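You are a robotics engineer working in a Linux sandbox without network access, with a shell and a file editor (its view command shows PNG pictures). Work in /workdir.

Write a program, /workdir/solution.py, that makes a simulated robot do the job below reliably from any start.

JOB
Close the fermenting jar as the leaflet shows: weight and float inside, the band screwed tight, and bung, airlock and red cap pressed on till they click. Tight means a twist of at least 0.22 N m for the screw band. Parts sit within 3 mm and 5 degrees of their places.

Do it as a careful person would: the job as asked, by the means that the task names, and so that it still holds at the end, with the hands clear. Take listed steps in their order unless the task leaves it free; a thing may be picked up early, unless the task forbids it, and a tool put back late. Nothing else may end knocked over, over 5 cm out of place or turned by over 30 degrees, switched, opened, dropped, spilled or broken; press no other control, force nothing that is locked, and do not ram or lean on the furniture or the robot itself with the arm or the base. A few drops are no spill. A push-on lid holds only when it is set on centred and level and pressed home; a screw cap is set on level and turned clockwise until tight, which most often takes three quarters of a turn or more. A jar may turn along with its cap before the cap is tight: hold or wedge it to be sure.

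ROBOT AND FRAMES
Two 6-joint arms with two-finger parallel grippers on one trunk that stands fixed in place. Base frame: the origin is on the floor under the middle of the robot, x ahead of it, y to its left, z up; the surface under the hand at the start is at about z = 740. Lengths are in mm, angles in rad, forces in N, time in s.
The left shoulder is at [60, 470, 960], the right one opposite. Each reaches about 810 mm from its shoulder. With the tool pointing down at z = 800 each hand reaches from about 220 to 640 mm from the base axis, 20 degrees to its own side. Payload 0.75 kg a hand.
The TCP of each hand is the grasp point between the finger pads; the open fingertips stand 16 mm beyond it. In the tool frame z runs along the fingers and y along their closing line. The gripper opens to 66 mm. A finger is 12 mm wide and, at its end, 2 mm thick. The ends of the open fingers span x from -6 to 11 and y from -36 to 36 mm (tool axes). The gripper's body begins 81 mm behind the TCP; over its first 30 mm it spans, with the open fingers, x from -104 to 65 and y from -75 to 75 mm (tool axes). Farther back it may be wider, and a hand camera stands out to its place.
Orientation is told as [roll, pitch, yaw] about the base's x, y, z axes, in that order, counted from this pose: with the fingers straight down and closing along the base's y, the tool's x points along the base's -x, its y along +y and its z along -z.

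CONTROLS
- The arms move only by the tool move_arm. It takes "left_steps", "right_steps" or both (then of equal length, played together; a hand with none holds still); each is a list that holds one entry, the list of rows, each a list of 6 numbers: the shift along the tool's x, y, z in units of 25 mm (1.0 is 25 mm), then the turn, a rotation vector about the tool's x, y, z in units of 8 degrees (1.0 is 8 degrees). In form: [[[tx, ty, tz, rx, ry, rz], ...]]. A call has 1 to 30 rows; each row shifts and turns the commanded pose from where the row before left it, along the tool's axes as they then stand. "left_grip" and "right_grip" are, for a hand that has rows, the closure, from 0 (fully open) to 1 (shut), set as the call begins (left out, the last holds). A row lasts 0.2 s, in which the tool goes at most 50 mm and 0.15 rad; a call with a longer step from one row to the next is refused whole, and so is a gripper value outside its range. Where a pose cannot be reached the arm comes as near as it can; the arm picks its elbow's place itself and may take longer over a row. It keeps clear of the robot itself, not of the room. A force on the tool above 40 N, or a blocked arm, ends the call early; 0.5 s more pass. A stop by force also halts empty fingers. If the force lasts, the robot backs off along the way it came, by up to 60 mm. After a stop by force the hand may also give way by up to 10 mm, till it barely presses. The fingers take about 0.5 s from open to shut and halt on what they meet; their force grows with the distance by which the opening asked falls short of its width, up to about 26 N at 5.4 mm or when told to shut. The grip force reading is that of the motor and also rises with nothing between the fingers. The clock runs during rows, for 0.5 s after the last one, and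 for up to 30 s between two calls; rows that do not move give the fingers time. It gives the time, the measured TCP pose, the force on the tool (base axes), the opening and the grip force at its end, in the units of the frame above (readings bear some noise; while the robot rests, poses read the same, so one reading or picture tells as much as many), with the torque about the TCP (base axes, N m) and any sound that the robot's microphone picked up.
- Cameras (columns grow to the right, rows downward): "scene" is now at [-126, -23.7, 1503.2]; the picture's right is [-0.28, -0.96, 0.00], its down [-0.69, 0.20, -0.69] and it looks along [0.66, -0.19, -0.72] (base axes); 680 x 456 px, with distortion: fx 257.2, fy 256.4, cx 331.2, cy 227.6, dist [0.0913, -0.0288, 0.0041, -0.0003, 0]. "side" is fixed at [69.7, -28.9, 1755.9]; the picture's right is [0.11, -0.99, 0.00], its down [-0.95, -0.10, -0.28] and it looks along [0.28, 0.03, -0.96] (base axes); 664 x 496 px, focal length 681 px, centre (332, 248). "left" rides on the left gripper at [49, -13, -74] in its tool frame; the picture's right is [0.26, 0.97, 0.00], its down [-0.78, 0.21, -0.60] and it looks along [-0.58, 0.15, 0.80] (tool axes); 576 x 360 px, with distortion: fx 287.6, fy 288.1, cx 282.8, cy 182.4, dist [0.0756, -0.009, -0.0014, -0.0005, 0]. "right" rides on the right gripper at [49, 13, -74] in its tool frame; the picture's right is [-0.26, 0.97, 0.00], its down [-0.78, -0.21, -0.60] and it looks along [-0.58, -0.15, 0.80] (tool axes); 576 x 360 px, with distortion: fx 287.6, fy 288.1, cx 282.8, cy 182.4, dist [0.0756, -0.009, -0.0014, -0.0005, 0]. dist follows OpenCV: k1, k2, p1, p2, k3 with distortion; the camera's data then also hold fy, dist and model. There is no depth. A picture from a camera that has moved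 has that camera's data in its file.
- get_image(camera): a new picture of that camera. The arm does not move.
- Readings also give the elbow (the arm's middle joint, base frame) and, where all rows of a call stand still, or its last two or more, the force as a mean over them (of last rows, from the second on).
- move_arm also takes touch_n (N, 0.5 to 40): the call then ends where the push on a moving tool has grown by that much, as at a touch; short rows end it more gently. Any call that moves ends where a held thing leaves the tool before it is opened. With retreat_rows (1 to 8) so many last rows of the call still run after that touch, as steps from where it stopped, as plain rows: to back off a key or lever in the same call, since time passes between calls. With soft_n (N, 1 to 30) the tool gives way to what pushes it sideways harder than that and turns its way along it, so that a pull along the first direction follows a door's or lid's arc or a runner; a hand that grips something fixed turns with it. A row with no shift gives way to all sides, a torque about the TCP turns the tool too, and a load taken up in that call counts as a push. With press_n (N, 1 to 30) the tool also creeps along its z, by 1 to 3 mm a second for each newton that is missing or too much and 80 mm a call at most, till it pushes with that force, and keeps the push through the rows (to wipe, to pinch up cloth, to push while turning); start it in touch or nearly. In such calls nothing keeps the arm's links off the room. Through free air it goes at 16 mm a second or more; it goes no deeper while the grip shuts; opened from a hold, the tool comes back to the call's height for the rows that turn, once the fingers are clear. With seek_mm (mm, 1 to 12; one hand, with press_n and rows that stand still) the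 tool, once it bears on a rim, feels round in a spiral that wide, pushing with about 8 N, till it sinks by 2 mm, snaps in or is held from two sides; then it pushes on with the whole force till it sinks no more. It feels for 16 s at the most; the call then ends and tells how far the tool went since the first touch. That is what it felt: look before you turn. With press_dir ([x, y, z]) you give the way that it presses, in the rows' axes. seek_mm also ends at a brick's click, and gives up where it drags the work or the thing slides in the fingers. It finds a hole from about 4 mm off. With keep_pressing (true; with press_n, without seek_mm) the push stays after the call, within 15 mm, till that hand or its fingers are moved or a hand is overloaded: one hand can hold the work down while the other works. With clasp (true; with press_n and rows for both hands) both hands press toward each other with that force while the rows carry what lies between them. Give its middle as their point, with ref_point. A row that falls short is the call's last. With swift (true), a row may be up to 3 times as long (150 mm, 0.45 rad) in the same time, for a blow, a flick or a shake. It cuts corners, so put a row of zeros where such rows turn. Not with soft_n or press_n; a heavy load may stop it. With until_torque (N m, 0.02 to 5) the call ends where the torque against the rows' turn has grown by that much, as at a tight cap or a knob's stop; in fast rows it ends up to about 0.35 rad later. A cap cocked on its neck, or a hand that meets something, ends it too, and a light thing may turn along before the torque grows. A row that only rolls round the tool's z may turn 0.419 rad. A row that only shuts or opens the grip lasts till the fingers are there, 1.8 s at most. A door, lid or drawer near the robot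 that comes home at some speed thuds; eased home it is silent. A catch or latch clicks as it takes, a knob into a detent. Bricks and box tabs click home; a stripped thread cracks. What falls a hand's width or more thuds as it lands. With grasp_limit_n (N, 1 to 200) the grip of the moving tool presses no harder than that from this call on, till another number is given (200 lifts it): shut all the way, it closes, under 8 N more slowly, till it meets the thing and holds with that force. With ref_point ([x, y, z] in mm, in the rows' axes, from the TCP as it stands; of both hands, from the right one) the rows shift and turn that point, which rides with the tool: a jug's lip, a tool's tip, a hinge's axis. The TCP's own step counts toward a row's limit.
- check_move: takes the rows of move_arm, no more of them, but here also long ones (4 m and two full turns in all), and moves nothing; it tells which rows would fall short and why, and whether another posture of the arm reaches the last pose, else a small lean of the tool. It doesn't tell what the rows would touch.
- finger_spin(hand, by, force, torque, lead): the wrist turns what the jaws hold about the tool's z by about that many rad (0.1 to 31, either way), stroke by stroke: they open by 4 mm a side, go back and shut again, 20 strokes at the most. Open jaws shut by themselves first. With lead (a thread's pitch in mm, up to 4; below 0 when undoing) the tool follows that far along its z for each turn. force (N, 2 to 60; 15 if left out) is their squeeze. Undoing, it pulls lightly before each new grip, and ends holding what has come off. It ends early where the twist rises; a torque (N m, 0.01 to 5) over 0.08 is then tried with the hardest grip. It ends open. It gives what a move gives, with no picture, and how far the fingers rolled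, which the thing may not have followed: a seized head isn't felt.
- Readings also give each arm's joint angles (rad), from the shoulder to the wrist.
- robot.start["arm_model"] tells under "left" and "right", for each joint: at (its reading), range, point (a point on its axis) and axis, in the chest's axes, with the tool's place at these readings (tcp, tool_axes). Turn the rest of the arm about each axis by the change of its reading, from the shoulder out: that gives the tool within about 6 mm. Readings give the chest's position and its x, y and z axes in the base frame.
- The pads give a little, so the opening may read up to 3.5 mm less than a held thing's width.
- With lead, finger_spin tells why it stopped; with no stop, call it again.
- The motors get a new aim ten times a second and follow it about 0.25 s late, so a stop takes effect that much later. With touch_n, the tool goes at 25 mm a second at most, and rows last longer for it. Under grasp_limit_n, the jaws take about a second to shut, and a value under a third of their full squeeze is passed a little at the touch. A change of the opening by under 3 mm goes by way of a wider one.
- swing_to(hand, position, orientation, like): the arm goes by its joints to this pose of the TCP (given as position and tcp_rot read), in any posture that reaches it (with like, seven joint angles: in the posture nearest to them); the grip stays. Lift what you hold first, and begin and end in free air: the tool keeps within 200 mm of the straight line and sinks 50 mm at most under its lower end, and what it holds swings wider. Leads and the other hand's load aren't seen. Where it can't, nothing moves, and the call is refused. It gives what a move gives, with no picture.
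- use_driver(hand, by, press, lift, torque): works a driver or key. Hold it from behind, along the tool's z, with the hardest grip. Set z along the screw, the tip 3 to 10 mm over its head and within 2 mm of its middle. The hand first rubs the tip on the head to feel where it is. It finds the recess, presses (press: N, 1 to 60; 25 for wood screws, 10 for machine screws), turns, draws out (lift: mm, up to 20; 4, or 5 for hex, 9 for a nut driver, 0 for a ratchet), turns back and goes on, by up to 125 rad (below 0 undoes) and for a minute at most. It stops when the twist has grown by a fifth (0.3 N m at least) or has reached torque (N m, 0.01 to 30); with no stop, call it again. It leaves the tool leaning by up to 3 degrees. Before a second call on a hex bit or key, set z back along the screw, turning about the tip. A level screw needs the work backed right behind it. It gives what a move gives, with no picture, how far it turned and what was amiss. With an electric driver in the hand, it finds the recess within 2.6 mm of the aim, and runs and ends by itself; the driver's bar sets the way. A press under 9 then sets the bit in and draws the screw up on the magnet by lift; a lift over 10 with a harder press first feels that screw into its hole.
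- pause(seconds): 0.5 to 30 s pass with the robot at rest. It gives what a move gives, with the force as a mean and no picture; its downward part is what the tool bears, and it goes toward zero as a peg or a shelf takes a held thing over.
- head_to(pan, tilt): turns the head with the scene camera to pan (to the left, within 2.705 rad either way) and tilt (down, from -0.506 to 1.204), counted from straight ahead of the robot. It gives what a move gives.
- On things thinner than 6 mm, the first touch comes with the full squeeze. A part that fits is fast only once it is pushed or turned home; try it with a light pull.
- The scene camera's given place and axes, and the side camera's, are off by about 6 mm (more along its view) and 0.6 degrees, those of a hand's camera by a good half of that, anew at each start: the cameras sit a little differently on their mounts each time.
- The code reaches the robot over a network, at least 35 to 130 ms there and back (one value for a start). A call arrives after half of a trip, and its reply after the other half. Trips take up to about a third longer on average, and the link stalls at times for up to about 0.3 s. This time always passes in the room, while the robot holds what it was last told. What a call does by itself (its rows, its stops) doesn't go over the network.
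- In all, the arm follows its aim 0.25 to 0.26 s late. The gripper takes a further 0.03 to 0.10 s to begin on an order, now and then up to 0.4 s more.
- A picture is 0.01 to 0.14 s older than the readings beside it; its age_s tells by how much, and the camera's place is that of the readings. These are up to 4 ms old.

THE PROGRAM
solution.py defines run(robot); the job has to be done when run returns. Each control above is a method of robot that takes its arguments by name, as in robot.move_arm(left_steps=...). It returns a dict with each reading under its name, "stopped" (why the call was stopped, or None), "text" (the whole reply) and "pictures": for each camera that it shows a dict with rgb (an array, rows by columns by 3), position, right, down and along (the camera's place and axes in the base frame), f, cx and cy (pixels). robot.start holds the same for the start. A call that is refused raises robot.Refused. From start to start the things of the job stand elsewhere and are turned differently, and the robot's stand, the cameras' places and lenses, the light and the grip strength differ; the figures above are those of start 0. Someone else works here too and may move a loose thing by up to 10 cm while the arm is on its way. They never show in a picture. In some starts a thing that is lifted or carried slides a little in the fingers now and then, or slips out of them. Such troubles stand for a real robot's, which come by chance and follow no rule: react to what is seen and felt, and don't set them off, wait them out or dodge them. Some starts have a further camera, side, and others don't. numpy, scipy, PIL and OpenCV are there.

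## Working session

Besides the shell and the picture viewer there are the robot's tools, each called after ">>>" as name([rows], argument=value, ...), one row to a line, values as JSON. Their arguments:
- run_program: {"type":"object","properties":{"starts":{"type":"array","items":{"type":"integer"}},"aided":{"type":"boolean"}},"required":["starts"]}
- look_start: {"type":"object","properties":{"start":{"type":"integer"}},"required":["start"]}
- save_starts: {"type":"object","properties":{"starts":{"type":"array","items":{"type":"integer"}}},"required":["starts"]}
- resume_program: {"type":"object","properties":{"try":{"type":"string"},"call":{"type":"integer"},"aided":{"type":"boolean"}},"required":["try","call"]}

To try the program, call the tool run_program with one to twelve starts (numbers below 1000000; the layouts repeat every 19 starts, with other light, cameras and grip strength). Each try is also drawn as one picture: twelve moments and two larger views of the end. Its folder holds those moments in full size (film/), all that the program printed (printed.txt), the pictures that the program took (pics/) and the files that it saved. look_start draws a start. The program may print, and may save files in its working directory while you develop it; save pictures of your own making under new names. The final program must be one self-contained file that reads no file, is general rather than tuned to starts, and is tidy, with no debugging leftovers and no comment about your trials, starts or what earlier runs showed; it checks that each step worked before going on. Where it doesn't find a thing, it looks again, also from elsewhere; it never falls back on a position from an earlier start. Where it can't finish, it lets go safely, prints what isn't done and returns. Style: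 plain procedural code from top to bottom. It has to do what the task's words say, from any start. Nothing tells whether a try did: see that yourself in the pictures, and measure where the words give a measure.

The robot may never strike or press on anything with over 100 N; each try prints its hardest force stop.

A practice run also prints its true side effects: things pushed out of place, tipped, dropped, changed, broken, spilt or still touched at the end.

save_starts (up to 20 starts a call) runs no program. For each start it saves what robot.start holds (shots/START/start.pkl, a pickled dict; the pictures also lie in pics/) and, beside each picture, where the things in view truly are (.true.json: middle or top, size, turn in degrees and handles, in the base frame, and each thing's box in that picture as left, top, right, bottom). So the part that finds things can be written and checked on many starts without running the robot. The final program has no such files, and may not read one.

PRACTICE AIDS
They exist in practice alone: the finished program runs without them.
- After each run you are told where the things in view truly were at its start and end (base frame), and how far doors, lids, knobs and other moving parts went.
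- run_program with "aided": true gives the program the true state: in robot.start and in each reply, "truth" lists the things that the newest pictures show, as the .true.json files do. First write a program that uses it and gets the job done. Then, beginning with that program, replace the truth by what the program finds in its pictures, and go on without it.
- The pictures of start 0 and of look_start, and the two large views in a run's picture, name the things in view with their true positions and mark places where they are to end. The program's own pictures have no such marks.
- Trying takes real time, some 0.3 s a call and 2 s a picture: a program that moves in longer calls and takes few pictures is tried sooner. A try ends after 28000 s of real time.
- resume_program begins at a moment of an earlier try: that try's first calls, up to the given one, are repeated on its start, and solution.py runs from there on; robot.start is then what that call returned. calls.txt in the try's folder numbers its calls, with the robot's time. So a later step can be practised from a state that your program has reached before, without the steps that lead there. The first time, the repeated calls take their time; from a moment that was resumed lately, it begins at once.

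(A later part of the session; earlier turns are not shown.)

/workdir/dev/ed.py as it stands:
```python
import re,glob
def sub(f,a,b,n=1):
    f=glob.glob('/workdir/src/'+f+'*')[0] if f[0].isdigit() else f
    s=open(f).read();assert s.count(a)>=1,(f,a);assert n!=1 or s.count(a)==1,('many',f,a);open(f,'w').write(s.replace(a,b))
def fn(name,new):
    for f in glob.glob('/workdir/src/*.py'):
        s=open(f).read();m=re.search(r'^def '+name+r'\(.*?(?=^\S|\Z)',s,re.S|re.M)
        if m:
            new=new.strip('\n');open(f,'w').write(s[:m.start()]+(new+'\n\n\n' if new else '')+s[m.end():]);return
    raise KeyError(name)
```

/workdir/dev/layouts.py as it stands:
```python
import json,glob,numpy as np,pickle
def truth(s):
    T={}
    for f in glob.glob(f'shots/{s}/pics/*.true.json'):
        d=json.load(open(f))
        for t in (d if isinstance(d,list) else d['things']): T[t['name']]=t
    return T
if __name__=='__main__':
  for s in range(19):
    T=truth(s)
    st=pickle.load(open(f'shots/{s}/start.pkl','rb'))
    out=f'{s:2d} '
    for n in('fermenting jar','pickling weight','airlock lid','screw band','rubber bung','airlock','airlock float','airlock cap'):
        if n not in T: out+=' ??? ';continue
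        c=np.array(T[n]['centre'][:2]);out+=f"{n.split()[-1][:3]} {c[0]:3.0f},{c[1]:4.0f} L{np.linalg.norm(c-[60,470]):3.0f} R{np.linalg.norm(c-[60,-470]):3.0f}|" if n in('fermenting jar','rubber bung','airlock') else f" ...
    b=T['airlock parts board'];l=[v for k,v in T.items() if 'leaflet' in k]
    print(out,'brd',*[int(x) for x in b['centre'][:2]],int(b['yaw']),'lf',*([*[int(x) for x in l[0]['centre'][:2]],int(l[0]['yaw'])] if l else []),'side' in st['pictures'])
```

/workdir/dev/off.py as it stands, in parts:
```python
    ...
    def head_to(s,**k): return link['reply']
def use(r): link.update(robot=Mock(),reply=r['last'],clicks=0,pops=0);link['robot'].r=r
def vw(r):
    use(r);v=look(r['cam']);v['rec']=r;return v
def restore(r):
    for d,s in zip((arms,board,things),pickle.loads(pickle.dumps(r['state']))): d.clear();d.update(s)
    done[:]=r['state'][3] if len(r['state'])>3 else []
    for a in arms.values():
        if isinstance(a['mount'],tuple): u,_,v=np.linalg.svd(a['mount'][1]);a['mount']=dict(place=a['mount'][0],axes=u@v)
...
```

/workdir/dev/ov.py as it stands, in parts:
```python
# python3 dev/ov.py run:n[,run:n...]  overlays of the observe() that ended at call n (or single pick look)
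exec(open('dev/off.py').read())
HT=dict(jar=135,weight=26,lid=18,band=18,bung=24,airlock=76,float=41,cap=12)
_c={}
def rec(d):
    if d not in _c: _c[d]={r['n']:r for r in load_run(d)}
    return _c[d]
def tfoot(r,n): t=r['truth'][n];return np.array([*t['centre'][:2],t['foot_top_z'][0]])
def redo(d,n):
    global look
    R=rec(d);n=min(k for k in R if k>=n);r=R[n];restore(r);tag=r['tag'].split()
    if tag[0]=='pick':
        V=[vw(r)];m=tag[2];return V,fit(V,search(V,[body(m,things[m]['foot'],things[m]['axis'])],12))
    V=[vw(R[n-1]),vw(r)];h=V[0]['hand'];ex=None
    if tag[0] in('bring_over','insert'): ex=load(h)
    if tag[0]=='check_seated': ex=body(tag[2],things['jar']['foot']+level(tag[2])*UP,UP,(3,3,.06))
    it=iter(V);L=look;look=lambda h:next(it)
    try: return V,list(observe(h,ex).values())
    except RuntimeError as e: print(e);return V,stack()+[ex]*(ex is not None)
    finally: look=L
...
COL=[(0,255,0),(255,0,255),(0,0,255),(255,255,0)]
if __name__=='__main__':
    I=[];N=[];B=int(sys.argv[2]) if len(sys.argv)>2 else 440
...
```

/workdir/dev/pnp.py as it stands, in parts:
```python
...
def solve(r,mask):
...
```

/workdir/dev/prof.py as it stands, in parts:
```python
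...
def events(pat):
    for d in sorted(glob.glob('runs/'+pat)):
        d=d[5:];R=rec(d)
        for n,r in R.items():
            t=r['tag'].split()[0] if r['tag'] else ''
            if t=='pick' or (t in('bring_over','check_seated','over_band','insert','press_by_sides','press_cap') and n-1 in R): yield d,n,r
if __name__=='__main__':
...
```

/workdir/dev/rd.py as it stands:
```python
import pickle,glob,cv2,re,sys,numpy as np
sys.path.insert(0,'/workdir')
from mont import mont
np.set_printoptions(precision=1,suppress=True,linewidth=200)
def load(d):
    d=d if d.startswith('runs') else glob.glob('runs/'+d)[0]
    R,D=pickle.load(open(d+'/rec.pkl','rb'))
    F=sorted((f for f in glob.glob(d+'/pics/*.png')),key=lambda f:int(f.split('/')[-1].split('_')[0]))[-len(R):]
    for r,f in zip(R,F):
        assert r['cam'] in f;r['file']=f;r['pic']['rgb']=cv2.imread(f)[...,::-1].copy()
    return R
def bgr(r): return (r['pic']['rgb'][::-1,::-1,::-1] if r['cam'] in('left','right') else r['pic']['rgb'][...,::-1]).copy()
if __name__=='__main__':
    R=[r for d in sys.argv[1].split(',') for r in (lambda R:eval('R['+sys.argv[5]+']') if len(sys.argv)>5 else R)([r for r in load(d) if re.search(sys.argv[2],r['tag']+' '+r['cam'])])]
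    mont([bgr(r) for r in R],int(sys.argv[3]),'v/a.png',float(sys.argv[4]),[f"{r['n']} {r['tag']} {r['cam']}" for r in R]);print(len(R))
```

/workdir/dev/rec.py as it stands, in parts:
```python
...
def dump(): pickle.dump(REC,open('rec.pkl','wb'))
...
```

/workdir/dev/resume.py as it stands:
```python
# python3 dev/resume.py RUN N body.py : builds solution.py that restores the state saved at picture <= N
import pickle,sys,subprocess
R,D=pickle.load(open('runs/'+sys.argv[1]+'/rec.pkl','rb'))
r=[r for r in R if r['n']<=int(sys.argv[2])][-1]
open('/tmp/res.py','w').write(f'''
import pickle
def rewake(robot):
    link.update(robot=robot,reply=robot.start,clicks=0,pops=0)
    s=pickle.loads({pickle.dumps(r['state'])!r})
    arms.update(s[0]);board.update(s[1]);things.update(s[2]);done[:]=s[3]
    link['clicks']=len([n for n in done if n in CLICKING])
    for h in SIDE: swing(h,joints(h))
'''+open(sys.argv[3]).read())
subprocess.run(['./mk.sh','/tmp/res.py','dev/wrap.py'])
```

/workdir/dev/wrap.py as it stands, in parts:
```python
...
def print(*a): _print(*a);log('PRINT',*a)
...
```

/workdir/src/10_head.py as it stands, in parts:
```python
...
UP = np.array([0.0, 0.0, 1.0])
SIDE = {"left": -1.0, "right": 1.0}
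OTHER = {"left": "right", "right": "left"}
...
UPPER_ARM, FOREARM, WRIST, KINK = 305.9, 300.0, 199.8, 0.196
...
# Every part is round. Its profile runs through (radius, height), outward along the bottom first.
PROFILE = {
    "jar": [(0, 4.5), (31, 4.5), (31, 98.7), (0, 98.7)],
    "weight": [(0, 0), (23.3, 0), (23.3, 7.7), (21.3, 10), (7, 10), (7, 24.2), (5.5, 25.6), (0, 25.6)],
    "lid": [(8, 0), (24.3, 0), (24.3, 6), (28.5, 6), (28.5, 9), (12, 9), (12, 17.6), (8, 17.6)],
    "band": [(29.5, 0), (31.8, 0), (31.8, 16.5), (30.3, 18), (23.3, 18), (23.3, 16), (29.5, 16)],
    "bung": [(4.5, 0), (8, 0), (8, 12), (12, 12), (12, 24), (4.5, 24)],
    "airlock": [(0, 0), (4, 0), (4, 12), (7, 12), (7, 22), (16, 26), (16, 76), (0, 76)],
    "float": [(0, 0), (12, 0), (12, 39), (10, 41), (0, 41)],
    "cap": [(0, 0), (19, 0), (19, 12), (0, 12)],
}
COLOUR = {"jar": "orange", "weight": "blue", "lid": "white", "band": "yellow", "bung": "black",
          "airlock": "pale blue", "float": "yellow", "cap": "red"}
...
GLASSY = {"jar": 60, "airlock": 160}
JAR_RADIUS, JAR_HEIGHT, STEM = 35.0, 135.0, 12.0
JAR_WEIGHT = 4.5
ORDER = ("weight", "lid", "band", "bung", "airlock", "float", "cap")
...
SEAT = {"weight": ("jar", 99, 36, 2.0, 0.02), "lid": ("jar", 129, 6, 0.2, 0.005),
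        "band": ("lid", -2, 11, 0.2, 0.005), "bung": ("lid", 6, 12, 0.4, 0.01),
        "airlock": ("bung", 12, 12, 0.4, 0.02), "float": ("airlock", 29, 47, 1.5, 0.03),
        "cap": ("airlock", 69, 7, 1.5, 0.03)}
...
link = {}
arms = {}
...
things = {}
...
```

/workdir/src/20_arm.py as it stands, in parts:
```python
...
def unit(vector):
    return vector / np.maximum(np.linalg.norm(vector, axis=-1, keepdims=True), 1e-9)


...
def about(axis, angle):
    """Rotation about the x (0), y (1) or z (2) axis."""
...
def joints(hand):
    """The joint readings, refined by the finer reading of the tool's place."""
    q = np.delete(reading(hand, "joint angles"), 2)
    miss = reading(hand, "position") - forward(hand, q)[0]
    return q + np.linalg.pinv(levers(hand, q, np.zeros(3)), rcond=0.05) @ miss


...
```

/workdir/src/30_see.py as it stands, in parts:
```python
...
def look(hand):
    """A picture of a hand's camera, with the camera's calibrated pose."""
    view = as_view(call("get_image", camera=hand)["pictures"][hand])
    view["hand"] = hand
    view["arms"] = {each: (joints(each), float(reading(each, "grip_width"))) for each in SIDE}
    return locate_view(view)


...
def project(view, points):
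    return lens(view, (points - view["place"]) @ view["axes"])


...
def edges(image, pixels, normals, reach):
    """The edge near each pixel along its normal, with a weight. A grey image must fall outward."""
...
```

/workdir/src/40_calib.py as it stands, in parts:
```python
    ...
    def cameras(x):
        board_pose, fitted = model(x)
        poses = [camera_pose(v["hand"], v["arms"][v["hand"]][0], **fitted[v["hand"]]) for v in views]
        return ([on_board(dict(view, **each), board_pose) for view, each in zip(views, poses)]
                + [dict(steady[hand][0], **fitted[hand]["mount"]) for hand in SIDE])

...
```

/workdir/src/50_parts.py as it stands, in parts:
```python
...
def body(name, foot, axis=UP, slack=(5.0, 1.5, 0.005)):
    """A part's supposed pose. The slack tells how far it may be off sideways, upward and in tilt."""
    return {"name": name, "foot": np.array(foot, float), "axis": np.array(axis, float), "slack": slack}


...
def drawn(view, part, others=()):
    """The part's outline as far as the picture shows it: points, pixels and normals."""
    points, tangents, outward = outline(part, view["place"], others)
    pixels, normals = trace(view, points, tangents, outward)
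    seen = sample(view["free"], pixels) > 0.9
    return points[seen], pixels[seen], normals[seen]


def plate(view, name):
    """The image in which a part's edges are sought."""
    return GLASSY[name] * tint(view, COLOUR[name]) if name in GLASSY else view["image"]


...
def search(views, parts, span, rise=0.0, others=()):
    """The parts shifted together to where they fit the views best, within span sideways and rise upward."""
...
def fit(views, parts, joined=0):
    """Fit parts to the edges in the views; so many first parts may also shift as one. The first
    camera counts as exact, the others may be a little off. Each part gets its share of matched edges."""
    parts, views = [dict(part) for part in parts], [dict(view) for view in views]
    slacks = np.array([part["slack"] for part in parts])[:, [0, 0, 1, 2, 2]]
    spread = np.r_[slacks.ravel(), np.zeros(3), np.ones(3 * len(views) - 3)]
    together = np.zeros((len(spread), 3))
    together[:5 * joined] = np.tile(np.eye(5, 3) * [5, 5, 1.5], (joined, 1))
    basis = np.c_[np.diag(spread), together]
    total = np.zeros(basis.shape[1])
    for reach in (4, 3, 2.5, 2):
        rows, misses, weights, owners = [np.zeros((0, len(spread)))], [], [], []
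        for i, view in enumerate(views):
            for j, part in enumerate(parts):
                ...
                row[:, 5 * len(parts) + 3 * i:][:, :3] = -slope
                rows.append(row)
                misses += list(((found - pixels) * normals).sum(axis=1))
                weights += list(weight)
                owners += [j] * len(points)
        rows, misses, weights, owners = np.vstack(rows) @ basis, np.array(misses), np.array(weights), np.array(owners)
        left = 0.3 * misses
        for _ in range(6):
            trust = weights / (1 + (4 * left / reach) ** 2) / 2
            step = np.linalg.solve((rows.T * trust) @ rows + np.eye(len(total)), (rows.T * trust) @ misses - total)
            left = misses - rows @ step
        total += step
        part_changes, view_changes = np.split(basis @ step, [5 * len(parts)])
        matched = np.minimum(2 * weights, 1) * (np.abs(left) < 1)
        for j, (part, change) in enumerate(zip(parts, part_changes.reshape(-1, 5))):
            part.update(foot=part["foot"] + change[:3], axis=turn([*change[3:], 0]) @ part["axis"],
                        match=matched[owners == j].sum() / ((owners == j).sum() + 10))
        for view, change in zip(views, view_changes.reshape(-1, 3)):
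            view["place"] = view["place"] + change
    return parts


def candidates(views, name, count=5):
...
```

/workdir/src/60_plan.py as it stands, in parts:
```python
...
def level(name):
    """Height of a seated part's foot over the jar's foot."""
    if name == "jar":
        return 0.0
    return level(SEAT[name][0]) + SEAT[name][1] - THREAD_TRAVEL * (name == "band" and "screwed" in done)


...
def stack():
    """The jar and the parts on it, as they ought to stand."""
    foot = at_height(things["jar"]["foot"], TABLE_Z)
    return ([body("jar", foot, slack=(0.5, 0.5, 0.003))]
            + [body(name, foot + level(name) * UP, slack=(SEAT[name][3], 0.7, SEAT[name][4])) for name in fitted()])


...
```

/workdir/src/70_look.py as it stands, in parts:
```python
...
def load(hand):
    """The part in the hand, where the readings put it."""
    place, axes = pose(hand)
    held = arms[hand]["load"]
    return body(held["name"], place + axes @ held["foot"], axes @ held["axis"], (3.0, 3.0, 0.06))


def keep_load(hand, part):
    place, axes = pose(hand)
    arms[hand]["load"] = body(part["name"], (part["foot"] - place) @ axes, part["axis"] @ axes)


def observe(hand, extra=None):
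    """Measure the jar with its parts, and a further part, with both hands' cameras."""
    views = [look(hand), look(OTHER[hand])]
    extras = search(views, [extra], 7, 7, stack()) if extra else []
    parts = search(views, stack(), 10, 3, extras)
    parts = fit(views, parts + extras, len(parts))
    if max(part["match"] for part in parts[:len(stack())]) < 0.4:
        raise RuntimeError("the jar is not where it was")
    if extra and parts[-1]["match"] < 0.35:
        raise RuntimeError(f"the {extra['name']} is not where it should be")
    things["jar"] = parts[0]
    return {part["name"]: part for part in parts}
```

View /workdir/v/a.png

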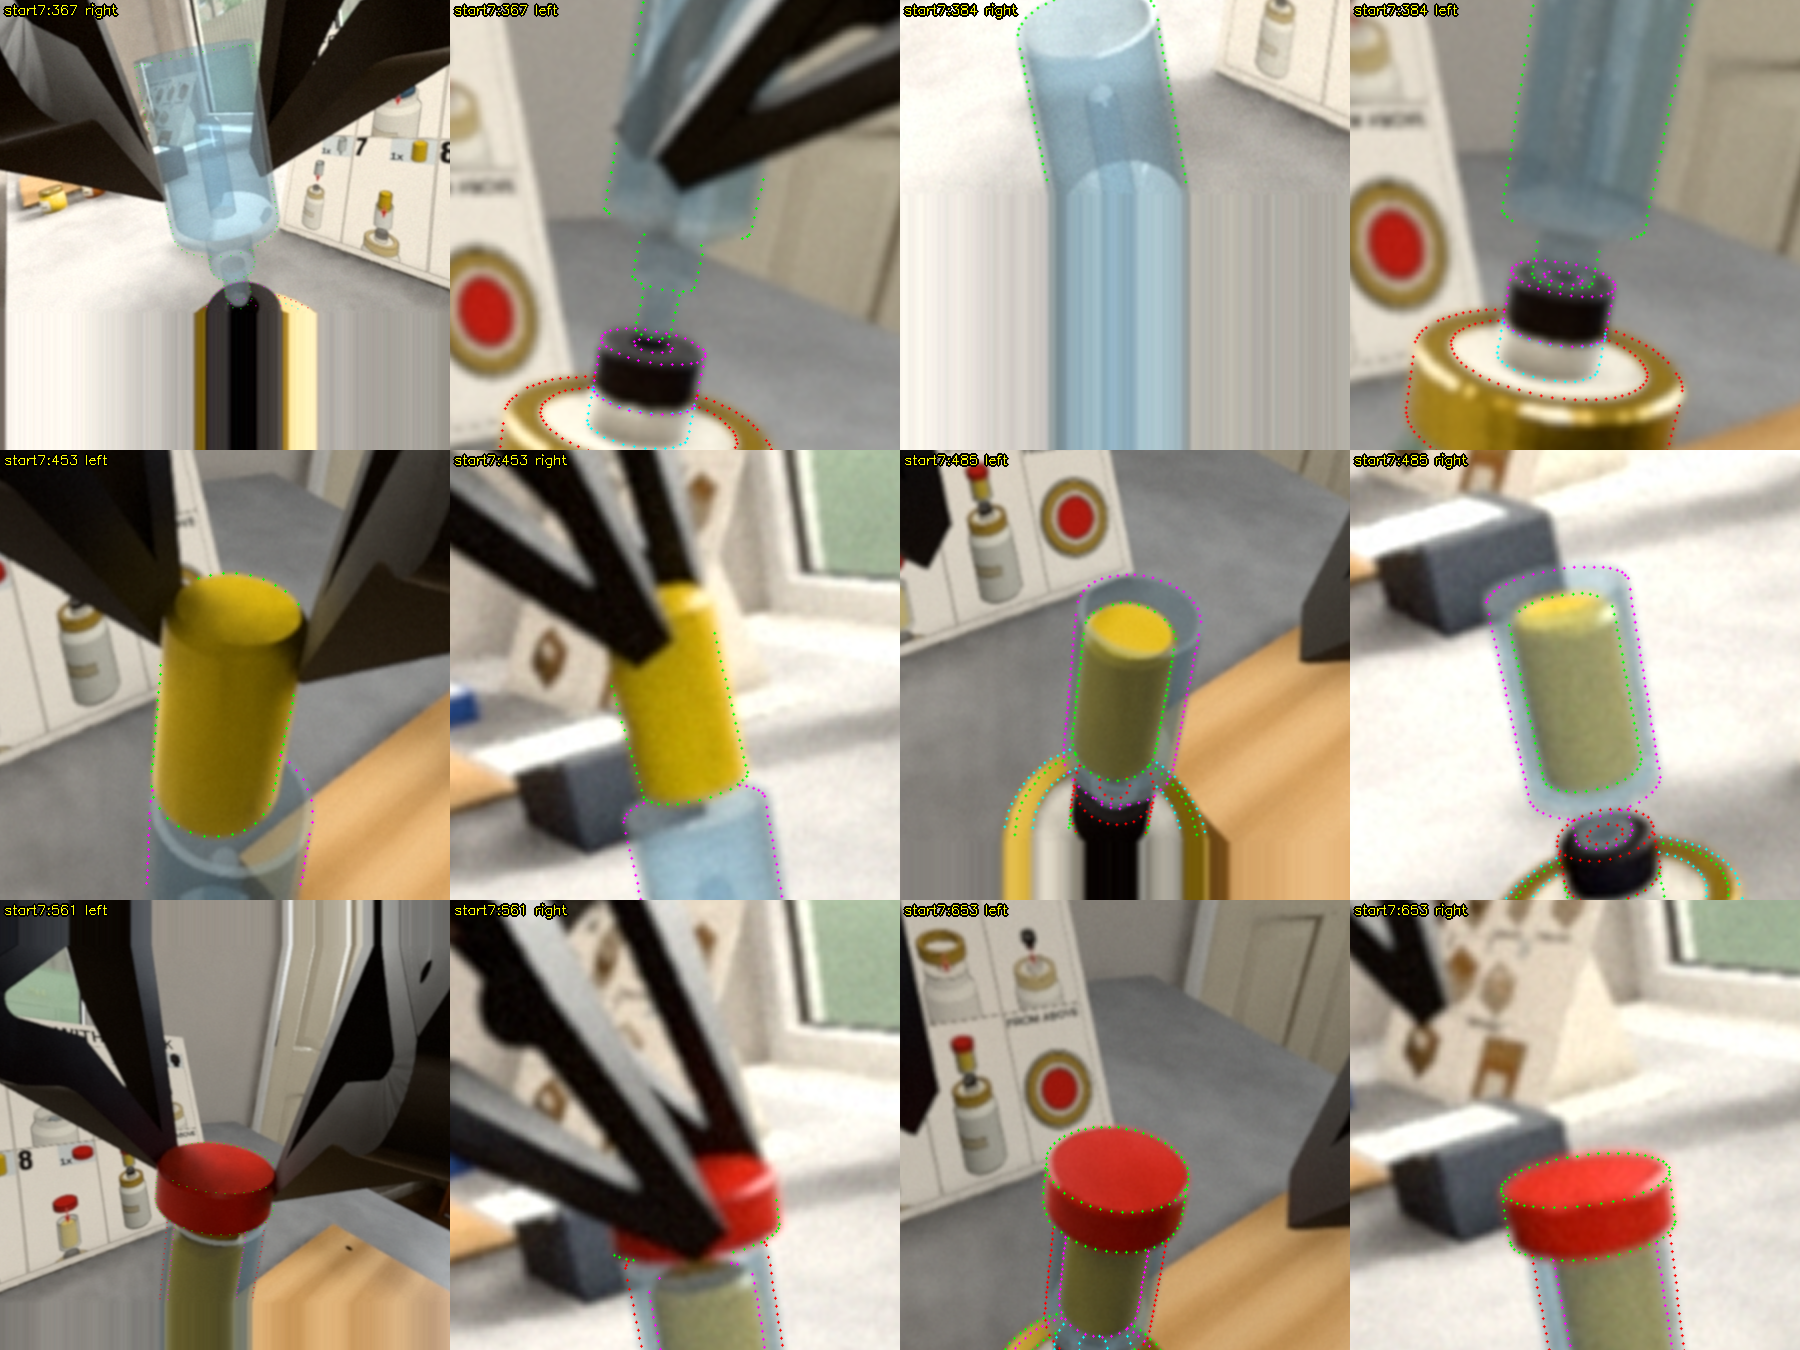

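```bash
cd /workdir; python3 - <<'E'
exec(open('dev/ed.py').read())
sub('10','[(4.5, 0), (8, 0), (8, 12), (12, 12), (12, 24), (4.5, 24)]','[(4.5, 0), (5.6, 0), (7.1, 3.5), (7.1, 12), (11.6, 12), (11.6, 24), (4.5, 24)]')
sub('10','[(0, 0), (4, 0), (4, 12), (7, 12), (7, 22), (16, 26), (16, 76), (0, 76)]','[(0, 0), (3, 0), (4.1, 2.5), (4.1, 12), (6.8, 12), (6.8, 23.5), (16, 24.5), (16, 76), (0, 76)]')
sub('10','[(0, 0), (19, 0), (19, 12), (0, 12)]','[(0, 0), (18.6, 0), (18.6, 12), (0, 12)]')
sub('50','''    parts, views = [dict(part) for part in parts], [dict(view) for view in views]
''','''    parts, given, views = [dict(part) for part in parts], views, [dict(view) for view in views]
''')
sub('50','(1 + (4 * left / reach) ** 2) / 2','(1 + (4 * left / reach) ** 2) / EDGE_DOUBT')
sub('50','''            view["place"] = view["place"] + change
''','''            view["place"] = view["place"] + change
    for old, new in zip(given, views):
        old["drift"] = new["place"] - old["place"]
''')
sub('10','JAR_RADIUS, JAR','EDGE_DOUBT = 2.0\nJAR_RADIUS, JAR')
fn('observe','''
def observe(hand, extra=None):
    """Measure the jar with its parts, and a further part, with both hands' cameras. This also
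    refines the small gap between the two arms' calibrations."""
    views = [look(hand), look(OTHER[hand])]
    views[1]["place"] = views[1]["place"] + SIDE[hand] * link["gap"]
    extras = search(views, [extra], 7, 7, stack()) if extra else []
    parts = search(views, stack(), 12, 4, extras)
    parts = fit(views, parts + extras, len(parts))
    if max(part["match"] for part in parts[:len(stack())]) < 0.4:
        raise RuntimeError("the jar is not where it was")
    if extra and parts[-1]["match"] < 0.35:
        raise RuntimeError(f"the {extra['name']} is not where it should be")
    things["jar"] = parts[0]
    link["gap"] = link["gap"] + 0.7 * SIDE[hand] * views[1]["drift"]
    return {part["name"]: part for part in parts}
''')
sub('90','pops=0)','pops=0, gap=np.zeros(3))')
sub('dev/off.py',"def use(r)","link['gap']=np.zeros(3)\ndef use(r)")
sub('dev/resume.py',"pops=0)","pops=0,gap=np.zeros(3))")
E
cat > dev/ev.py <<'E'
# replays all observations of runs; python3 dev/ev.py 'glob' 'python overrides' [prof]
import os;os.environ['OMP_NUM_THREADS']=os.environ['OPENBLAS_NUM_THREADS']='1'
exec(open('dev/ov.py').read().split("if __name__")[0])
cv2.setNumThreads(1)
from multiprocessing import Pool
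OBS=('bring_over','check_seated','over_band','insert','press_by_sides','press_cap')
def resid(P,A):
    for p in P:
        if p.get('match',0)<.45: continue
        C=np.array(PROFILE[p['name']],float)
        for v in FV:
            X,uv,nr=drawn(v,p,P)
            if len(X)<8: continue
            f,w=edges(plate(v,p['name']),uv,nr,3.5);m=((f-uv)*nr).sum(1)
            z=(X-p['foot'])@p['axis'];e=X-p['foot']-z[:,None]*p['axis'];rr=np.linalg.norm(e,axis=1);e=unit(e)
            J=np.array([((project(v,X+.1*s)-uv)*nr).sum(1)*10 for s in(e,p['axis'])]).T
            for i in range(len(X)):
                dd=np.hypot(C[:,0]-rr[i],C[:,1]-z[i]);key=tuple(C[dd.argmin()]) if dd.min()<.01 else (round(rr[i],1),-1)
                A.setdefault((p['name'],*key),[]).append((*J[i],m[i],w[i]))
def one(d):
    global look
    R=rec(d);link['gap']=np.zeros(3);E=[];A={};held=None;L=look;skip=0
    for n,r in R.items():
        t=r['tag'].split()
        if not t or n==skip: continue
        if t[0]=='pick': held=None
        if t[0] not in OBS or n+1 not in R: continue
        skip=n+1;r2=R[n+1];restore(r2);V=[vw(r),vw(r2)];h=V[0]['hand'];ex=None
        if t[0] in('bring_over','insert'):
            if held: arms[h]['load']=held
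            ex=load(h)
        if t[0]=='check_seated': ex=body(t[2],things['jar']['foot']+level(t[2])*UP,UP,(3,3,.06))
        it=iter(V);look=lambda h:next(it)
        try: P=observe(h,ex)
        except RuntimeError as e: print(d,n+1,e);continue
        finally: look=L
        m=list(P)[-1];s=SEAT[m][0];mid=lambda m:P[m]['foot']+P[m]['axis']*HT[m]/2
        if t[0] in('bring_over','insert'): keep_load(h,P[m]);held=arms[h]['load']
        T=r2['truth'];tm=lambda m:np.array([*T[m]['centre'][:2],np.mean(T[m]['foot_top_z'])]);B=about(2,SIDE[h]*joints(h)[0])
        E.append((m,{'bring_over':'far','insert':'near'}.get(t[0],'seat'),d,n+1,(mid(m)-mid(s)-tm(m)+tm(s))@B,np.degrees(P[m]['axis']@B)[:2],T[m]['tilt'],P[m]['match'],V[1]['drift'],(mid(s)-tm(s))[2]))
        if len(sys.argv)>3 and sys.argv[3]=='prof': resid(list(P.values()),A)
    _c.clear();return E,A
if __name__=='__main__':
    exec(sys.argv[2])
    out=Pool(2).map(one,[d[5:] for g in sys.argv[1].split(',') for d in sorted(glob.glob('runs/'+g))],1);E=[e for o in out for e in o[0]];pickle.dump(E,open('/tmp/E.pkl','wb'))
    for m in ORDER:
        o=m[:4]
        for k in('far','near','seat'):
            S=[e for e in E if e[:2]==(m,k)]
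            if not S: continue
            e=np.array([x[4] for x in S]);tl=np.array([np.hypot(*x[5])-x[6] for x in S])
            o+=f" |{k} {len(S)} b{e.mean(0)} s{e.std(0)} mx{np.hypot(*e.T[:2]).max():.1f} t{np.sqrt((tl**2).mean()):.1f} m{100*min(x[7] for x in S):.0f}"
        print(re.sub(r' +',' ',o).replace('[ ','[').replace(' ]',']'))
    print('rms xy %.2f'%np.sqrt(np.mean([e[4][:2]**2 for e in E if e[1]!='far'])),'drift',np.std([e[8] for e in E],0),'absz %.1f'%np.mean([e[9] for e in E]))
    A={}
    for o in out:
        for k,v in o[1].items(): A.setdefault(k,[]).extend(v)
    last=None
    for k in sorted(A):
        a=np.array(A[k]);x=np.zeros(2)
        for _ in range(10): t=a[:,3]/(1+((a[:,2]-a[:,:2]@x)/.8)**2);H=(a[:,:2].T*t)@a[:,:2]+np.eye(2)*30;x=np.linalg.solve(H,(a[:,:2].T*t)@a[:,2])
        print(('\n'+k[0] if k[0]!=last else ''),'(%g,%g) n%d in%.0f %+.1f %+.1f;'%(*k[1:],len(a)/100,100*np.mean((abs(a[:,2]-a[:,:2]@x)<.7)*(a[:,3]>.2)),*x),end='');last=k[0]
E
time python3 dev/ev.py '042_start[247],042_start12' '' prof
```

```text
042_start12 346 the jar is not where it was
weig |far 4 b[-0.3 0.7 1.7] s[0.2 1.1 0.3] mx1.8 t0.7 m47 |near 4 b[0.5 0.2 1.8] s[0.4 0.6 0.3] mx1.4 t0.7 m51 |seat 4 b[0.3 0. 0.8] s[0.4 0.4 0.2] mx1.0 t0.9 m82
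lid |far 4 b[-0.2 0.3 -0.2] s[0.5 0.3 0.5] mx1.0 t0.3 m67 |near 4 b[0.3 0.7 -0.1] s[0.3 0.6 0.4] mx1.5 t0.3 m62 |seat 4 b[0. 0.2 -0.3] s[0.3 0.3 0.2] mx0.6 t0.5 m66
band |far 4 b[-0.4 0.3 0.1] s[0.3 0.5 0.3] mx1.1 t0.4 m81 |near 4 b[-0.2 -0.1 -0.4] s[0.8 0.6 0.8] mx1.5 t0.5 m74 |seat 17 b[0.1 0.1 -0.1] s[0.4 0.4 0.6] mx1.1 t0.1 m67
bung |far 6 b[-0.4 0. 0.3] s[0.2 0.3 0.3] mx0.9 t1.2 m51 |near 5 b[-0.3 0.1 -0.3] s[0.2 0.4 0.4] mx0.9 t1.2 m51 |seat 6 b[-0. 0.2 -0.5] s[0.6 0.5 0.1] mx1.0 t1.3 m63
airl |far 3 b[0.4 -0.4 0.7] s[1. 1. 0.4] mx1.7 t1.8 m50 |near 4 b[0.2 -0.1 1.7] s[0.4 0.7 0.8] mx1.4 t0.8 m46 |seat 5 b[-0.1 -0.3 -0.] s[0.5 0.7 0.5] mx1.6 t0.7 m56
floa |far 2 b[-0.1 -0.4 1.3] s[0.7 0.6 0.3] mx1.3 t0.6 m80 |near 3 b[0.7 -0.1 1.] s[0.5 0.6 0.4] mx1.2 t1.1 m79 |seat 2 b[-0.3 -0.4 0.7] s[0.3 0.1 0.1] mx0.7 t0.6 m80
cap |far 2 b[-1.2 0. 0.5] s[0.3 0.3 0.5] mx1.5 t0.9 m65 |near 6 b[0.1 0.4 1.4] s[0.5 0.3 0.9] mx1.5 t1.0 m64 |seat 15 b[0.4 -0.1 0.5] s[0.8 0.4 0.7] mx1.7 t0.8 m75
rms xy 0.58 drift [0.9 0.5 0.6] absz -2.0

airlock (3,0) n0 in43 +0.0 -0.0; (4.1,-1) n0 in57 -0.2 -0.0; (4.1,2.5) n0 in57 -0.1 +0.0; (6.8,-1) n3 in73 +0.1 -0.0; (6.8,12) n5 in53 +0.2 -0.4; (6.8,23.5) n0 in0 +0.0 -0.0; (16,-1) n30 in68 -0.1 +0.0; (16,24.5) n10 in17 -0.6 +1.1; (16,76) n6 in65 +0.2 -0.0;
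band (23.3,16) n19 in57 +0.4 -0.2; (23.3,18) n66 in71 +0.0 -0.1; (29.5,0) n2 in96 +0.1 +0.1; (30.3,18) n25 in85 +0.1 -0.0; (31.8,-1) n17 in83 -0.1 -0.0; (31.8,0) n42 in87 -0.2 -0.1; (31.8,16.5) n23 in75 -0.2 -0.0;
bung (4.5,24) n9 in39 +0.3 +0.0; (5.6,0) n1 in73 +0.1 +0.0; (7.1,-1) n0 in83 +0.1 -0.0; (7.1,3.5) n0 in86 +0.0 -0.0; (11.6,-1) n7 in85 +0.1 +0.0; (11.6,12) n11 in76 -0.1 -0.0; (11.6,24) n23 in66 -0.2 -0.0;
cap (18.6,-1) n3 in81 +0.0 -0.0; (18.6,0) n10 in87 +0.0 +0.1; (18.6,12) n13 in72 -0.1 -0.0;
float (10,41) n1 in96 +0.0 +0.0; (12,-1) n19 in75 -0.1 -0.0; (12,0) n8 in77 -0.2 -0.0; (12,39) n1 in64 +0.1 -0.0;
jar (31,-1) n122 in70 +0.2 -0.0; (31,4.5) n39 in73 -0.5 -0.3; (31,98.7) n28 in59 +0.1 -1.0;
lid (8,0) n0 in5 +0.1 +0.0; (8,17.6) n15 in56 -0.5 -0.6; (12,-1) n10 in45 -0.3 +0.0; (12,9) n18 in77 -0.2 -0.3; (12,17.6) n31 in60 +0.0 +0.3; (24.3,-1) n0 in42 +0.1 -0.0; (24.3,0) n7 in72 +0.0 +0.3; (28.5,6) n10 in77 -0.1 -0.2; (28.5,9) n22 in73 +0.0 -0.0;
weight (5.5,25.6) n0 in100 -0.1 -0.2; (7,-1) n4 in69 -0.1 -0.0; (7,10) n7 in55 -0.1 -0.1; (7,24.2) n0 in46 -0.3 -0.3; (21.3,10) n7 in86 +0.0 -0.0; (23.3,-1) n7 in73 -0.1 -0.0; (23.3,0) n35 in86 -0.2 -0.1; (23.3,7.7) n9 in64 +0.1 -0.2;
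real	0m34.651s
user	1m2.643s
sys	0m0.831s
```

```bash
cd /workdir; python3 - <<'E'
exec(open('dev/ed.py').read())
s=open('src/10_head.py').read();a=s.index('PROFILE = {');b=s.index('COLOUR =')
open('src/10_head.py','w').write(s[:a]+'''PROFILE = {
    "jar": [(0, 4.7), (30, 4.7), (31.2, 6), (31.2, 98.2), (0, 98.2)],
    "weight": [(0, 0), (23.2, 0), (23.2, 7.7), (21.3, 10), (6.9, 10), (6.9, 24), (5.5, 25.5), (0, 25.5)],
    "lid": [(7.5, 0), (24.3, 0.2), (24.3, 5.8), (28.5, 5.8), (28.5, 8.8), (11.8, 8.8), (11.8, 17.6), (7.5, 17.2)],
    "band": [(29.5, 0), (31.7, 0), (31.7, 16.5), (30.3, 18), (23.4, 18), (23.4, 16), (29.5, 16)],
    "bung": [(4.7, 0), (5.7, 0), (7.2, 3.5), (7.2, 12), (11.6, 12), (11.6, 24), (4.7, 24)],
    "airlock": [(0, 0), (3, 0), (4, 2.5), (4, 12), (7, 12), (7, 24.5), (16, 26), (16, 76), (0, 76)],
    "float": [(0, 0), (11.9, 0), (11.9, 39), (10, 41), (0, 41)],
    "cap": [(0, 0), (18.6, 0), (18.6, 12), (0, 12)],
}
'''+s[b:])
E
for e in 6 20; do python3 dev/ev.py '042_start[2347],042_start12' "EDGE_DOUBT=$e"; done
```

```text
042_start12 346 the jar is not where it was
weig |far 5 b[0.9 0.7 1.7] s[1.7 0.8 0.5] mx3.9 t0.4 m62 |near 5 b[0.8 -0.2 1.5] s[1.4 0.8 0.2] mx3.9 t0.6 m59 |seat 5 b[0.1 0.2 1.1] s[0.4 0.5 0.2] mx1.0 t0.7 m76
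lid |far 5 b[-0. 0.4 -0.3] s[0.5 0.4 0.5] mx1.1 t0.2 m69 |near 5 b[0.3 0.6 -0.2] s[0.2 0.3 0.4] mx1.1 t0.4 m63 |seat 5 b[0.1 0.3 -0.3] s[0.5 0.3 0.2] mx1.0 t0.4 m71
band |far 5 b[-0.2 0.4 -0.1] s[0.4 0.5 0.3] mx1.2 t0.3 m75 |near 5 b[0. 0.1 -0.1] s[0.4 0.6 0.3] mx0.9 t0.4 m75 |seat 21 b[0. 0.2 0.3] s[0.4 0.5 0.9] mx1.3 t0.1 m70
bung |far 9 b[-0.4 0. 0.3] s[0.6 0.4 0.5] mx1.5 t0.7 m51 |near 19 b[-0.4 -0.3 0.1] s[0.3 0.5 0.2] mx1.7 t0.7 m52 |seat 6 b[0. 0.2 -0.5] s[0.6 0.5 0.2] mx1.0 t1.1 m63
airl |far 2 b[-0.2 -0.6 0.7] s[0.1 0.8 0.2] mx1.4 t0.4 m58 |near 4 b[0.3 0.4 1.1] s[0.5 0.5 0.1] mx1.2 t0.7 m61 |seat 5 b[-0.1 -0.2 -0.1] s[0.4 1. 0.5] mx2.0 t0.7 m56
floa |far 2 b[0.1 -0.4 1.6] s[0.8 0.5 0.6] mx1.1 t0.1 m77 |near 3 b[0.8 -0.3 1.4] s[0.6 0.5 0.3] mx1.3 t0.9 m82 |seat 2 b[-0.2 -0.3 1.] s[0.3 0.1 0.2] mx0.7 t0.6 m79
cap |far 2 b[-0.9 0.1 0.5] s[0.7 0.3 0.7] mx1.7 t0.9 m66 |near 6 b[0.1 0.4 1.3] s[0.7 0.5 0.8] mx2.0 t0.9 m62 |seat 15 b[0.4 -0.1 0.3] s[0.7 0.4 0.6] mx1.5 t0.7 m71
rms xy 0.63 drift [0.6 0.3 0.4] absz -1.7
042_start7 358 the airlock is not where it should be
042_start12 346 the jar is not where it was
weig |far 5 b[1. 0.7 1.5] s[1.9 0.8 0.7] mx4.5 t0.3 m56 |near 5 b[0.9 -0.3 1.4] s[1.7 1. 0.5] mx4.5 t0.6 m50 |seat 5 b[0. 0.2 0.7] s[0.5 0.5 0.3] mx1.1 t0.4 m57
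lid |far 5 b[0.2 0.5 -0.4] s[0.8 0.5 0.5] mx2.0 t0.3 m58 |near 5 b[0.4 0.7 -0.4] s[0.5 0.3 0.4] mx1.7 t0.5 m62 |seat 5 b[0.2 0.4 -0.6] s[0.6 0.4 0.2] mx1.0 t0.4 m71
band |far 5 b[-0.2 0.5 -0.5] s[1.2 0.7 0.5] mx2.5 t0.4 m64 |near 5 b[0.2 0.1 -0.3] s[0.9 0.9 0.8] mx2.1 t0.4 m74 |seat 21 b[0. 0.2 0.6] s[0.4 0.5 1.3] mx1.4 t0.2 m54
bung |far 9 b[-0.4 0. 0.2] s[0.5 0.5 0.7] mx1.8 t0.8 m43 |near 19 b[-0.5 -0.3 0.1] s[0.3 0.5 0.3] mx1.8 t0.6 m47 |seat 6 b[-0. 0.2 -0.6] s[0.6 0.5 0.4] mx1.0 t0.5 m56
airl |far 2 b[0. -0.6 0.2] s[0.2 0.8 0.1] mx1.4 t0.2 m57 |near 4 b[0.3 0.5 0.8] s[0.5 0.5 0.1] mx1.3 t1.0 m59 |seat 5 b[-0.2 -0.6 -0.4] s[0.7 1.5 0.7] mx3.6 t0.4 m48
floa |far 2 b[0.2 0.3 1.3] s[0.4 1.2 0.3] mx1.7 t0.1 m78 |near 3 b[0.8 -0.2 1.6] s[0.4 0.7 0.4] mx1.3 t0.6 m81 |seat 2 b[-0.1 -0.3 1.2] s[0.3 0.1 0.4] mx0.5 t0.4 m79
cap |far 2 b[-0.5 0.1 0.8] s[0.7 0.5 0.9] mx1.3 t0.8 m65 |near 6 b[0.1 0.2 1.3] s[0.6 0.5 1.] mx1.7 t0.7 m58 |seat 15 b[0.3 -0.1 0.3] s[0.6 0.5 0.7] mx1.3 t0.4 m68
rms xy 0.72 drift [0.3 0.2 0.2] absz -1.6
```

```bash
cd /workdir; python3 - <<'E'
exec(open('dev/ed.py').read())
sub('50','np.ones(3 * len(views) - 3)','np.full(3 * len(views) - 3, 2.0)')
sub('10','EDGE_DOUBT = 2.0','EDGE_DOUBT = 3.0')
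sub('70','''    return body(held["name"], place + axes @ held["foot"], axes @ held["axis"], (3.0, 3.0, 0.06))''','''    tilt = {"bung": 0.005, "cap": 0.007, "airlock": 0.06}.get(held["name"], 0.02)
    return body(held["name"], place + axes @ held["foot"], axes @ held["axis"], (3.0, 3.0, tilt))''')
sub('dev/ev.py',"    _c.clear()","    if 'gap' in sys.argv: print(d,link['gap'])\n    _c.clear()")
E
python3 dev/ev.py '042_start[2347],042_start12' "" gap;python3 dev/ov.py 042_start3:76,82 450 170 -40; python3 -c "
import pickle,numpy as np
for e in pickle.load(open('/tmp/E.pkl','rb')):
    if np.hypot(*e[4][:2])>1.5: print(*e[:4],e[4].round(1),e[8].round(1))"
```

```text
042_start2 [1.2 1.6 0.3]
042_start12 346 the jar is not where it was
042_start12 [-2.2  3.6 -0.5]
042_start3 [-2.6  0.6  0.1]
042_start4 [ 4.4  2.1 -1.4]
042_start7 [-1.7  2.1  2.3]
weig |far 5 b[-0.1 0.6 1.8] s[0.6 0.7 0.5] mx1.7 t0.3 m68 |near 5 b[0.3 0. 1.6] s[0.4 0.6 0.2] mx1.0 t0.5 m71 |seat 5 b[0.1 0.2 1.4] s[0.4 0.5 0.2] mx0.9 t0.7 m81
lid |far 5 b[-0. 0.3 -0.1] s[0.5 0.4 0.5] mx1.0 t0.3 m71 |near 5 b[0.2 0.4 0.3] s[0.2 0.3 0.2] mx0.8 t0.3 m65 |seat 5 b[0.1 0.2 -0.1] s[0.5 0.3 0.1] mx1.0 t0.5 m72
band |far 5 b[-0.4 0.3 0.] s[0.3 0.4 0.2] mx1.1 t0.4 m80 |near 5 b[0. 0.1 0.] s[0.4 0.5 0.3] mx0.8 t0.4 m75 |seat 21 b[0.1 0.2 0.] s[0.5 0.4 0.6] mx1.2 t0.1 m71
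bung |far 9 b[-0.7 0.1 0.6] s[0.5 0.4 0.5] mx1.5 t0.8 m35 |near 19 b[-0.4 -0.3 -0.1] s[0.3 0.5 0.3] mx1.6 t0.6 m49 |seat 6 b[-0. 0.2 -0.5] s[0.6 0.5 0.2] mx1.0 t1.3 m61
airl |far 3 b[0.8 -0.6 0.8] s[1.6 0.7 0.4] mx3.1 t3.5 m44 |near 4 b[0.3 0. 1.2] s[0.4 0.3 0.2] mx0.7 t0.5 m57 |seat 5 b[-0.3 -0.9 0.] s[0.5 1.6 0.5] mx3.7 t0.8 m62
floa |far 2 b[-0. -0.3 1.2] s[0.8 0.6 0.3] mx1.2 t0.1 m79 |near 3 b[0.7 -0.1 1.] s[0.6 0.6 0.4] mx1.2 t0.4 m82 |seat 2 b[-0.2 -0.4 0.9] s[0.3 0.1 0.1] mx0.7 t0.7 m79
cap |far 2 b[-0.5 0.1 0.4] s[0.6 0.3 0.5] mx1.1 t0.6 m68 |near 6 b[0.8 0.5 1.] s[0.7 0.3 0.7] mx1.6 t1.5 m53 |seat 15 b[0.4 -0.1 0.3] s[0.8 0.4 0.6] mx1.7 t0.7 m74
rms xy 0.62 drift [1.1 0.7 0.6] absz -1.7
cap seat 042_start2 607 [ 1.6 -0.5  1.3] [-0.3 -0.   0.1]
bung far 042_start3 326 [-1.5 -0.4  1.3] [ 0.5  0.3 -0.5]
bung near 042_start3 386 [-0.5 -1.5 -0.1] [-0.   0.4  0.5]
weight far 042_start7 66 [-0.6  1.6  1.9] [-0.4 -1.1 -0.4]
airlock far 042_start7 358 [ 3.1 -0.4  0.2] [-0.7  0.3 -0.2]
airlock seat 042_start7 384 [-0.9 -3.6 -0.5] [-1.6  1.5 -0. ]
cap near 042_start7 551 [1.6 0.2 0.8] [-0.   0.3 -0.5]
airlock far 042_start12 299 [-0.2 -1.5  1. ] [-0.5  0.3 -0. ]
airlock seat 042_start12 326 [-0.3 -2.   0.4] [-1.3  1.3 -0.3]Traceback (most recent call last):
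  File "/workdir/dev/ov.py", line 28, in <module>
    V,P=redo(d,int(a));print(a,[(p['name'],round(float(p.get('match',0)),2)) for p in P])
        ~~~~^^^^^^^^^^
  File "/workdir/dev/ov.py", line 14, in redo
    V=[vw(R[n-1]),vw(r)];h=V[0]['hand'];ex=None
          ~^^^^^
KeyError: 77
```

```bash
cd /workdir; cat > dev/tl.py <<'E'
exec(open('dev/off.py').read())
rows=[]
for di,d in enumerate(sorted(glob.glob('runs/'+sys.argv[1]))):
  R,D=pickle.load(open(d+'/rec.pkl','rb'))
  for h,q0,p,L,q,k,t in D:
    if k.get('learn',True)==False: continue
    st=p[-1]-(p[-2] if len(p)>1 else q0)
    a1=q[1]+KINK;a2=q[1]+q[2];a3=a2+q[4];x=np.sin([a1,a2,a3])
    for j in(0,1,2,4):
        if abs(st[j])>1e-5: rows.append((j,st[j]>0,len(p)>1,1000*abs(st[j]),1000*(p[-1][j]+L[int(st[j]>0),j]-q[j]),*x,di*2+(h=='right'),1000*abs(q-q0)[j]))
A=np.array(rows,float)
for j in(0,1,2,4):
  for s in(0,1):
    for nm,sel in(('move',A[:,2]==1),('big',(A[:,2]==0)&(A[:,3]>20)),('mid',(A[:,2]==0)&(A[:,3]<=20)&(A[:,3]>6)),('small',(A[:,2]==0)&(A[:,3]<=6))):
        B=A[(A[:,0]==j)&(A[:,1]==s)&sel]
        if len(B)<15: continue
        X=np.c_[np.ones(len(B)),B[:,5:8]-[.5,.85,.5]];c=np.linalg.lstsq(X,B[:,4],rcond=None)[0];e=B[:,4]-X@c
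        e2=e.copy()
        for g in set(B[:,8]): e2[B[:,8]==g]-=e[B[:,8]==g].mean()
        print(j,'-+'[s],nm,len(B),'mean %.1f sd %.1f'%(B[:,4].mean(),B[:,4].std()),'coef',c,'res %.1f, per run %.1f'%(e.std(),e2.std()))
E
python3 dev/tl.py '042*'; python3 - <<'E'
exec(open('/workdir/dev/layouts.py').read().split("if __name__")[0])
for s in range(19):
    T={k.split()[-1]:v for k,v in truth(s).items()};print(s,*[f"{n[:3]}{[int(x) for x in T[n]['centre']]}" for n in('bung','airlock')],end='; ')
E
```

```text
0 - move 226 mean -2.0 sd 3.9 coef [-1.6  1.1  2.7  2.2] res 3.8, per run 3.3
0 - small 144 mean -2.9 sd 1.8 coef [-2.7  0.6 -0.2  1.8] res 1.8, per run 1.5
0 + move 281 mean 3.1 sd 3.5 coef [ 3.  -3.  -0.8  1.2] res 3.3, per run 2.5
0 + mid 142 mean 8.7 sd 1.6 coef [  7.6  -5.8 -15.9  -2.5] res 1.3, per run 1.3
0 + small 609 mean 5.1 sd 1.9 coef [ 5.  -4.2  2.5  0. ] res 1.5, per run 1.3
1 - move 204 mean -25.3 sd 10.7 coef [-32.  -24.1 -16.2  -8. ] res 5.1, per run 4.4
1 - big 103 mean -34.5 sd 7.5 coef [-32.6 -22.9 -15.1  -7.9] res 4.6, per run 3.7
1 - mid 34 mean -36.4 sd 6.6 coef [-34.8 -16.7  -7.8 -10.4] res 5.4, per run 4.7
1 - small 212 mean -31.8 sd 6.0 coef [-30.7 -11.5 -13.8  -9.5] res 4.7, per run 4.3
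1 + move 350 mean -3.9 sd 5.5 coef [-4.  -7.8 -9.9 -5.2] res 4.7, per run 4.0
1 + big 25 mean -2.0 sd 5.2 coef [-3.4 -5.  -6.6 -7.1] res 4.8, per run 2.9
1 + mid 135 mean -4.9 sd 4.9 coef [ -4.2  -4.5 -10.   -1.4] res 4.6, per run 3.2
1 + small 159 mean -6.3 sd 4.8 coef [-6.4 -5.7 10.3  1.6] res 4.6, per run 3.1
2 - move 356 mean -15.6 sd 8.6 coef [-14.7   2.5  -4.8   2.5] res 8.5, per run 7.5
2 - big 39 mean -16.3 sd 7.8 coef [-13.7  15.8 -39.8   4.5] res 7.1, per run 5.2
2 + move 198 mean 0.7 sd 6.5 coef [ 1.2  0.4 -6.6  5.3] res 6.2, per run 5.2
2 + big 19 mean -1.0 sd 8.7 coef [-1.  11.9 38.1 12.4] res 7.7, per run 5.3
4 - move 244 mean -6.9 sd 6.1 coef [-7.6 -1.6  8.5 -8.3] res 5.5, per run 5.1
4 - big 28 mean -4.4 sd 6.0 coef [ -9.5  -8.6 -29.3 -18.9] res 5.0, per run 3.5
4 - mid 91 mean -7.4 sd 5.4 coef [-7.3 -2.2 12.4 -5.8] res 4.9, per run 3.9
4 - small 231 mean -5.3 sd 5.1 coef [ -6.5 -10.1  17.   -5.5] res 4.3, per run 3.9
4 + move 310 mean 0.8 sd 5.9 coef [-0.1 -2.9  4.9 -0.6] res 5.7, per run 5.1
4 + big 113 mean 3.5 sd 5.1 coef [ 2.7 -5.  -3.9 -9.9] res 4.5, per run 4.1
4 + mid 64 mean 0.4 sd 6.5 coef [  1.5 -10.7  -1.5  -3.4] res 6.1, per run 5.0
4 + small 252 mean 2.8 sd 5.4 coef [ 2.1 -8.7  5.9 -4.4] res 4.7, per run 4.1
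0 bun[288, -264, 752] air[438, 141, 778]; 1 bun[448, 117, 752] air[546, 42, 778]; 2 bun[380, -377, 752] air[365, 135, 778]; 3 bun[542, 114, 752] air[574, -27, 778]; 4 bun[482, -122, 752] air[403, -34, 778]; 5 bun[291, -12, 752] air[436, 142, 778]; 6 bun[359, -397, 752] air[473, -23, 778]; 7 bun[533, 23, 752] air[559, -243, 778]; 8 bun[508, -113, 752] air[485, -299, 778]; 9 bun[390, -235, 758] air[293, -260, 778]; 10 bun[512, -67, 752] air[518, -174, 778]; 11 bun[292, -9, 752] air[420, -2, 778]; 12 bun[560, -94, 752] air[569, -12, 778]; 13 bun[538, 152, 752] air[564, -270, 778]; 14 bun[551, -110, 752] air[455, 47, 778]; 15 bun[316, 175, 752] air[523, -109, 778]; 16 bun[479, -71, 752] air[360, -388, 778]; 17 bun[439, 58, 752] air[385, 45, 778]; 18 bun[390, 125, 752] air[570, -42, 778]; 
```

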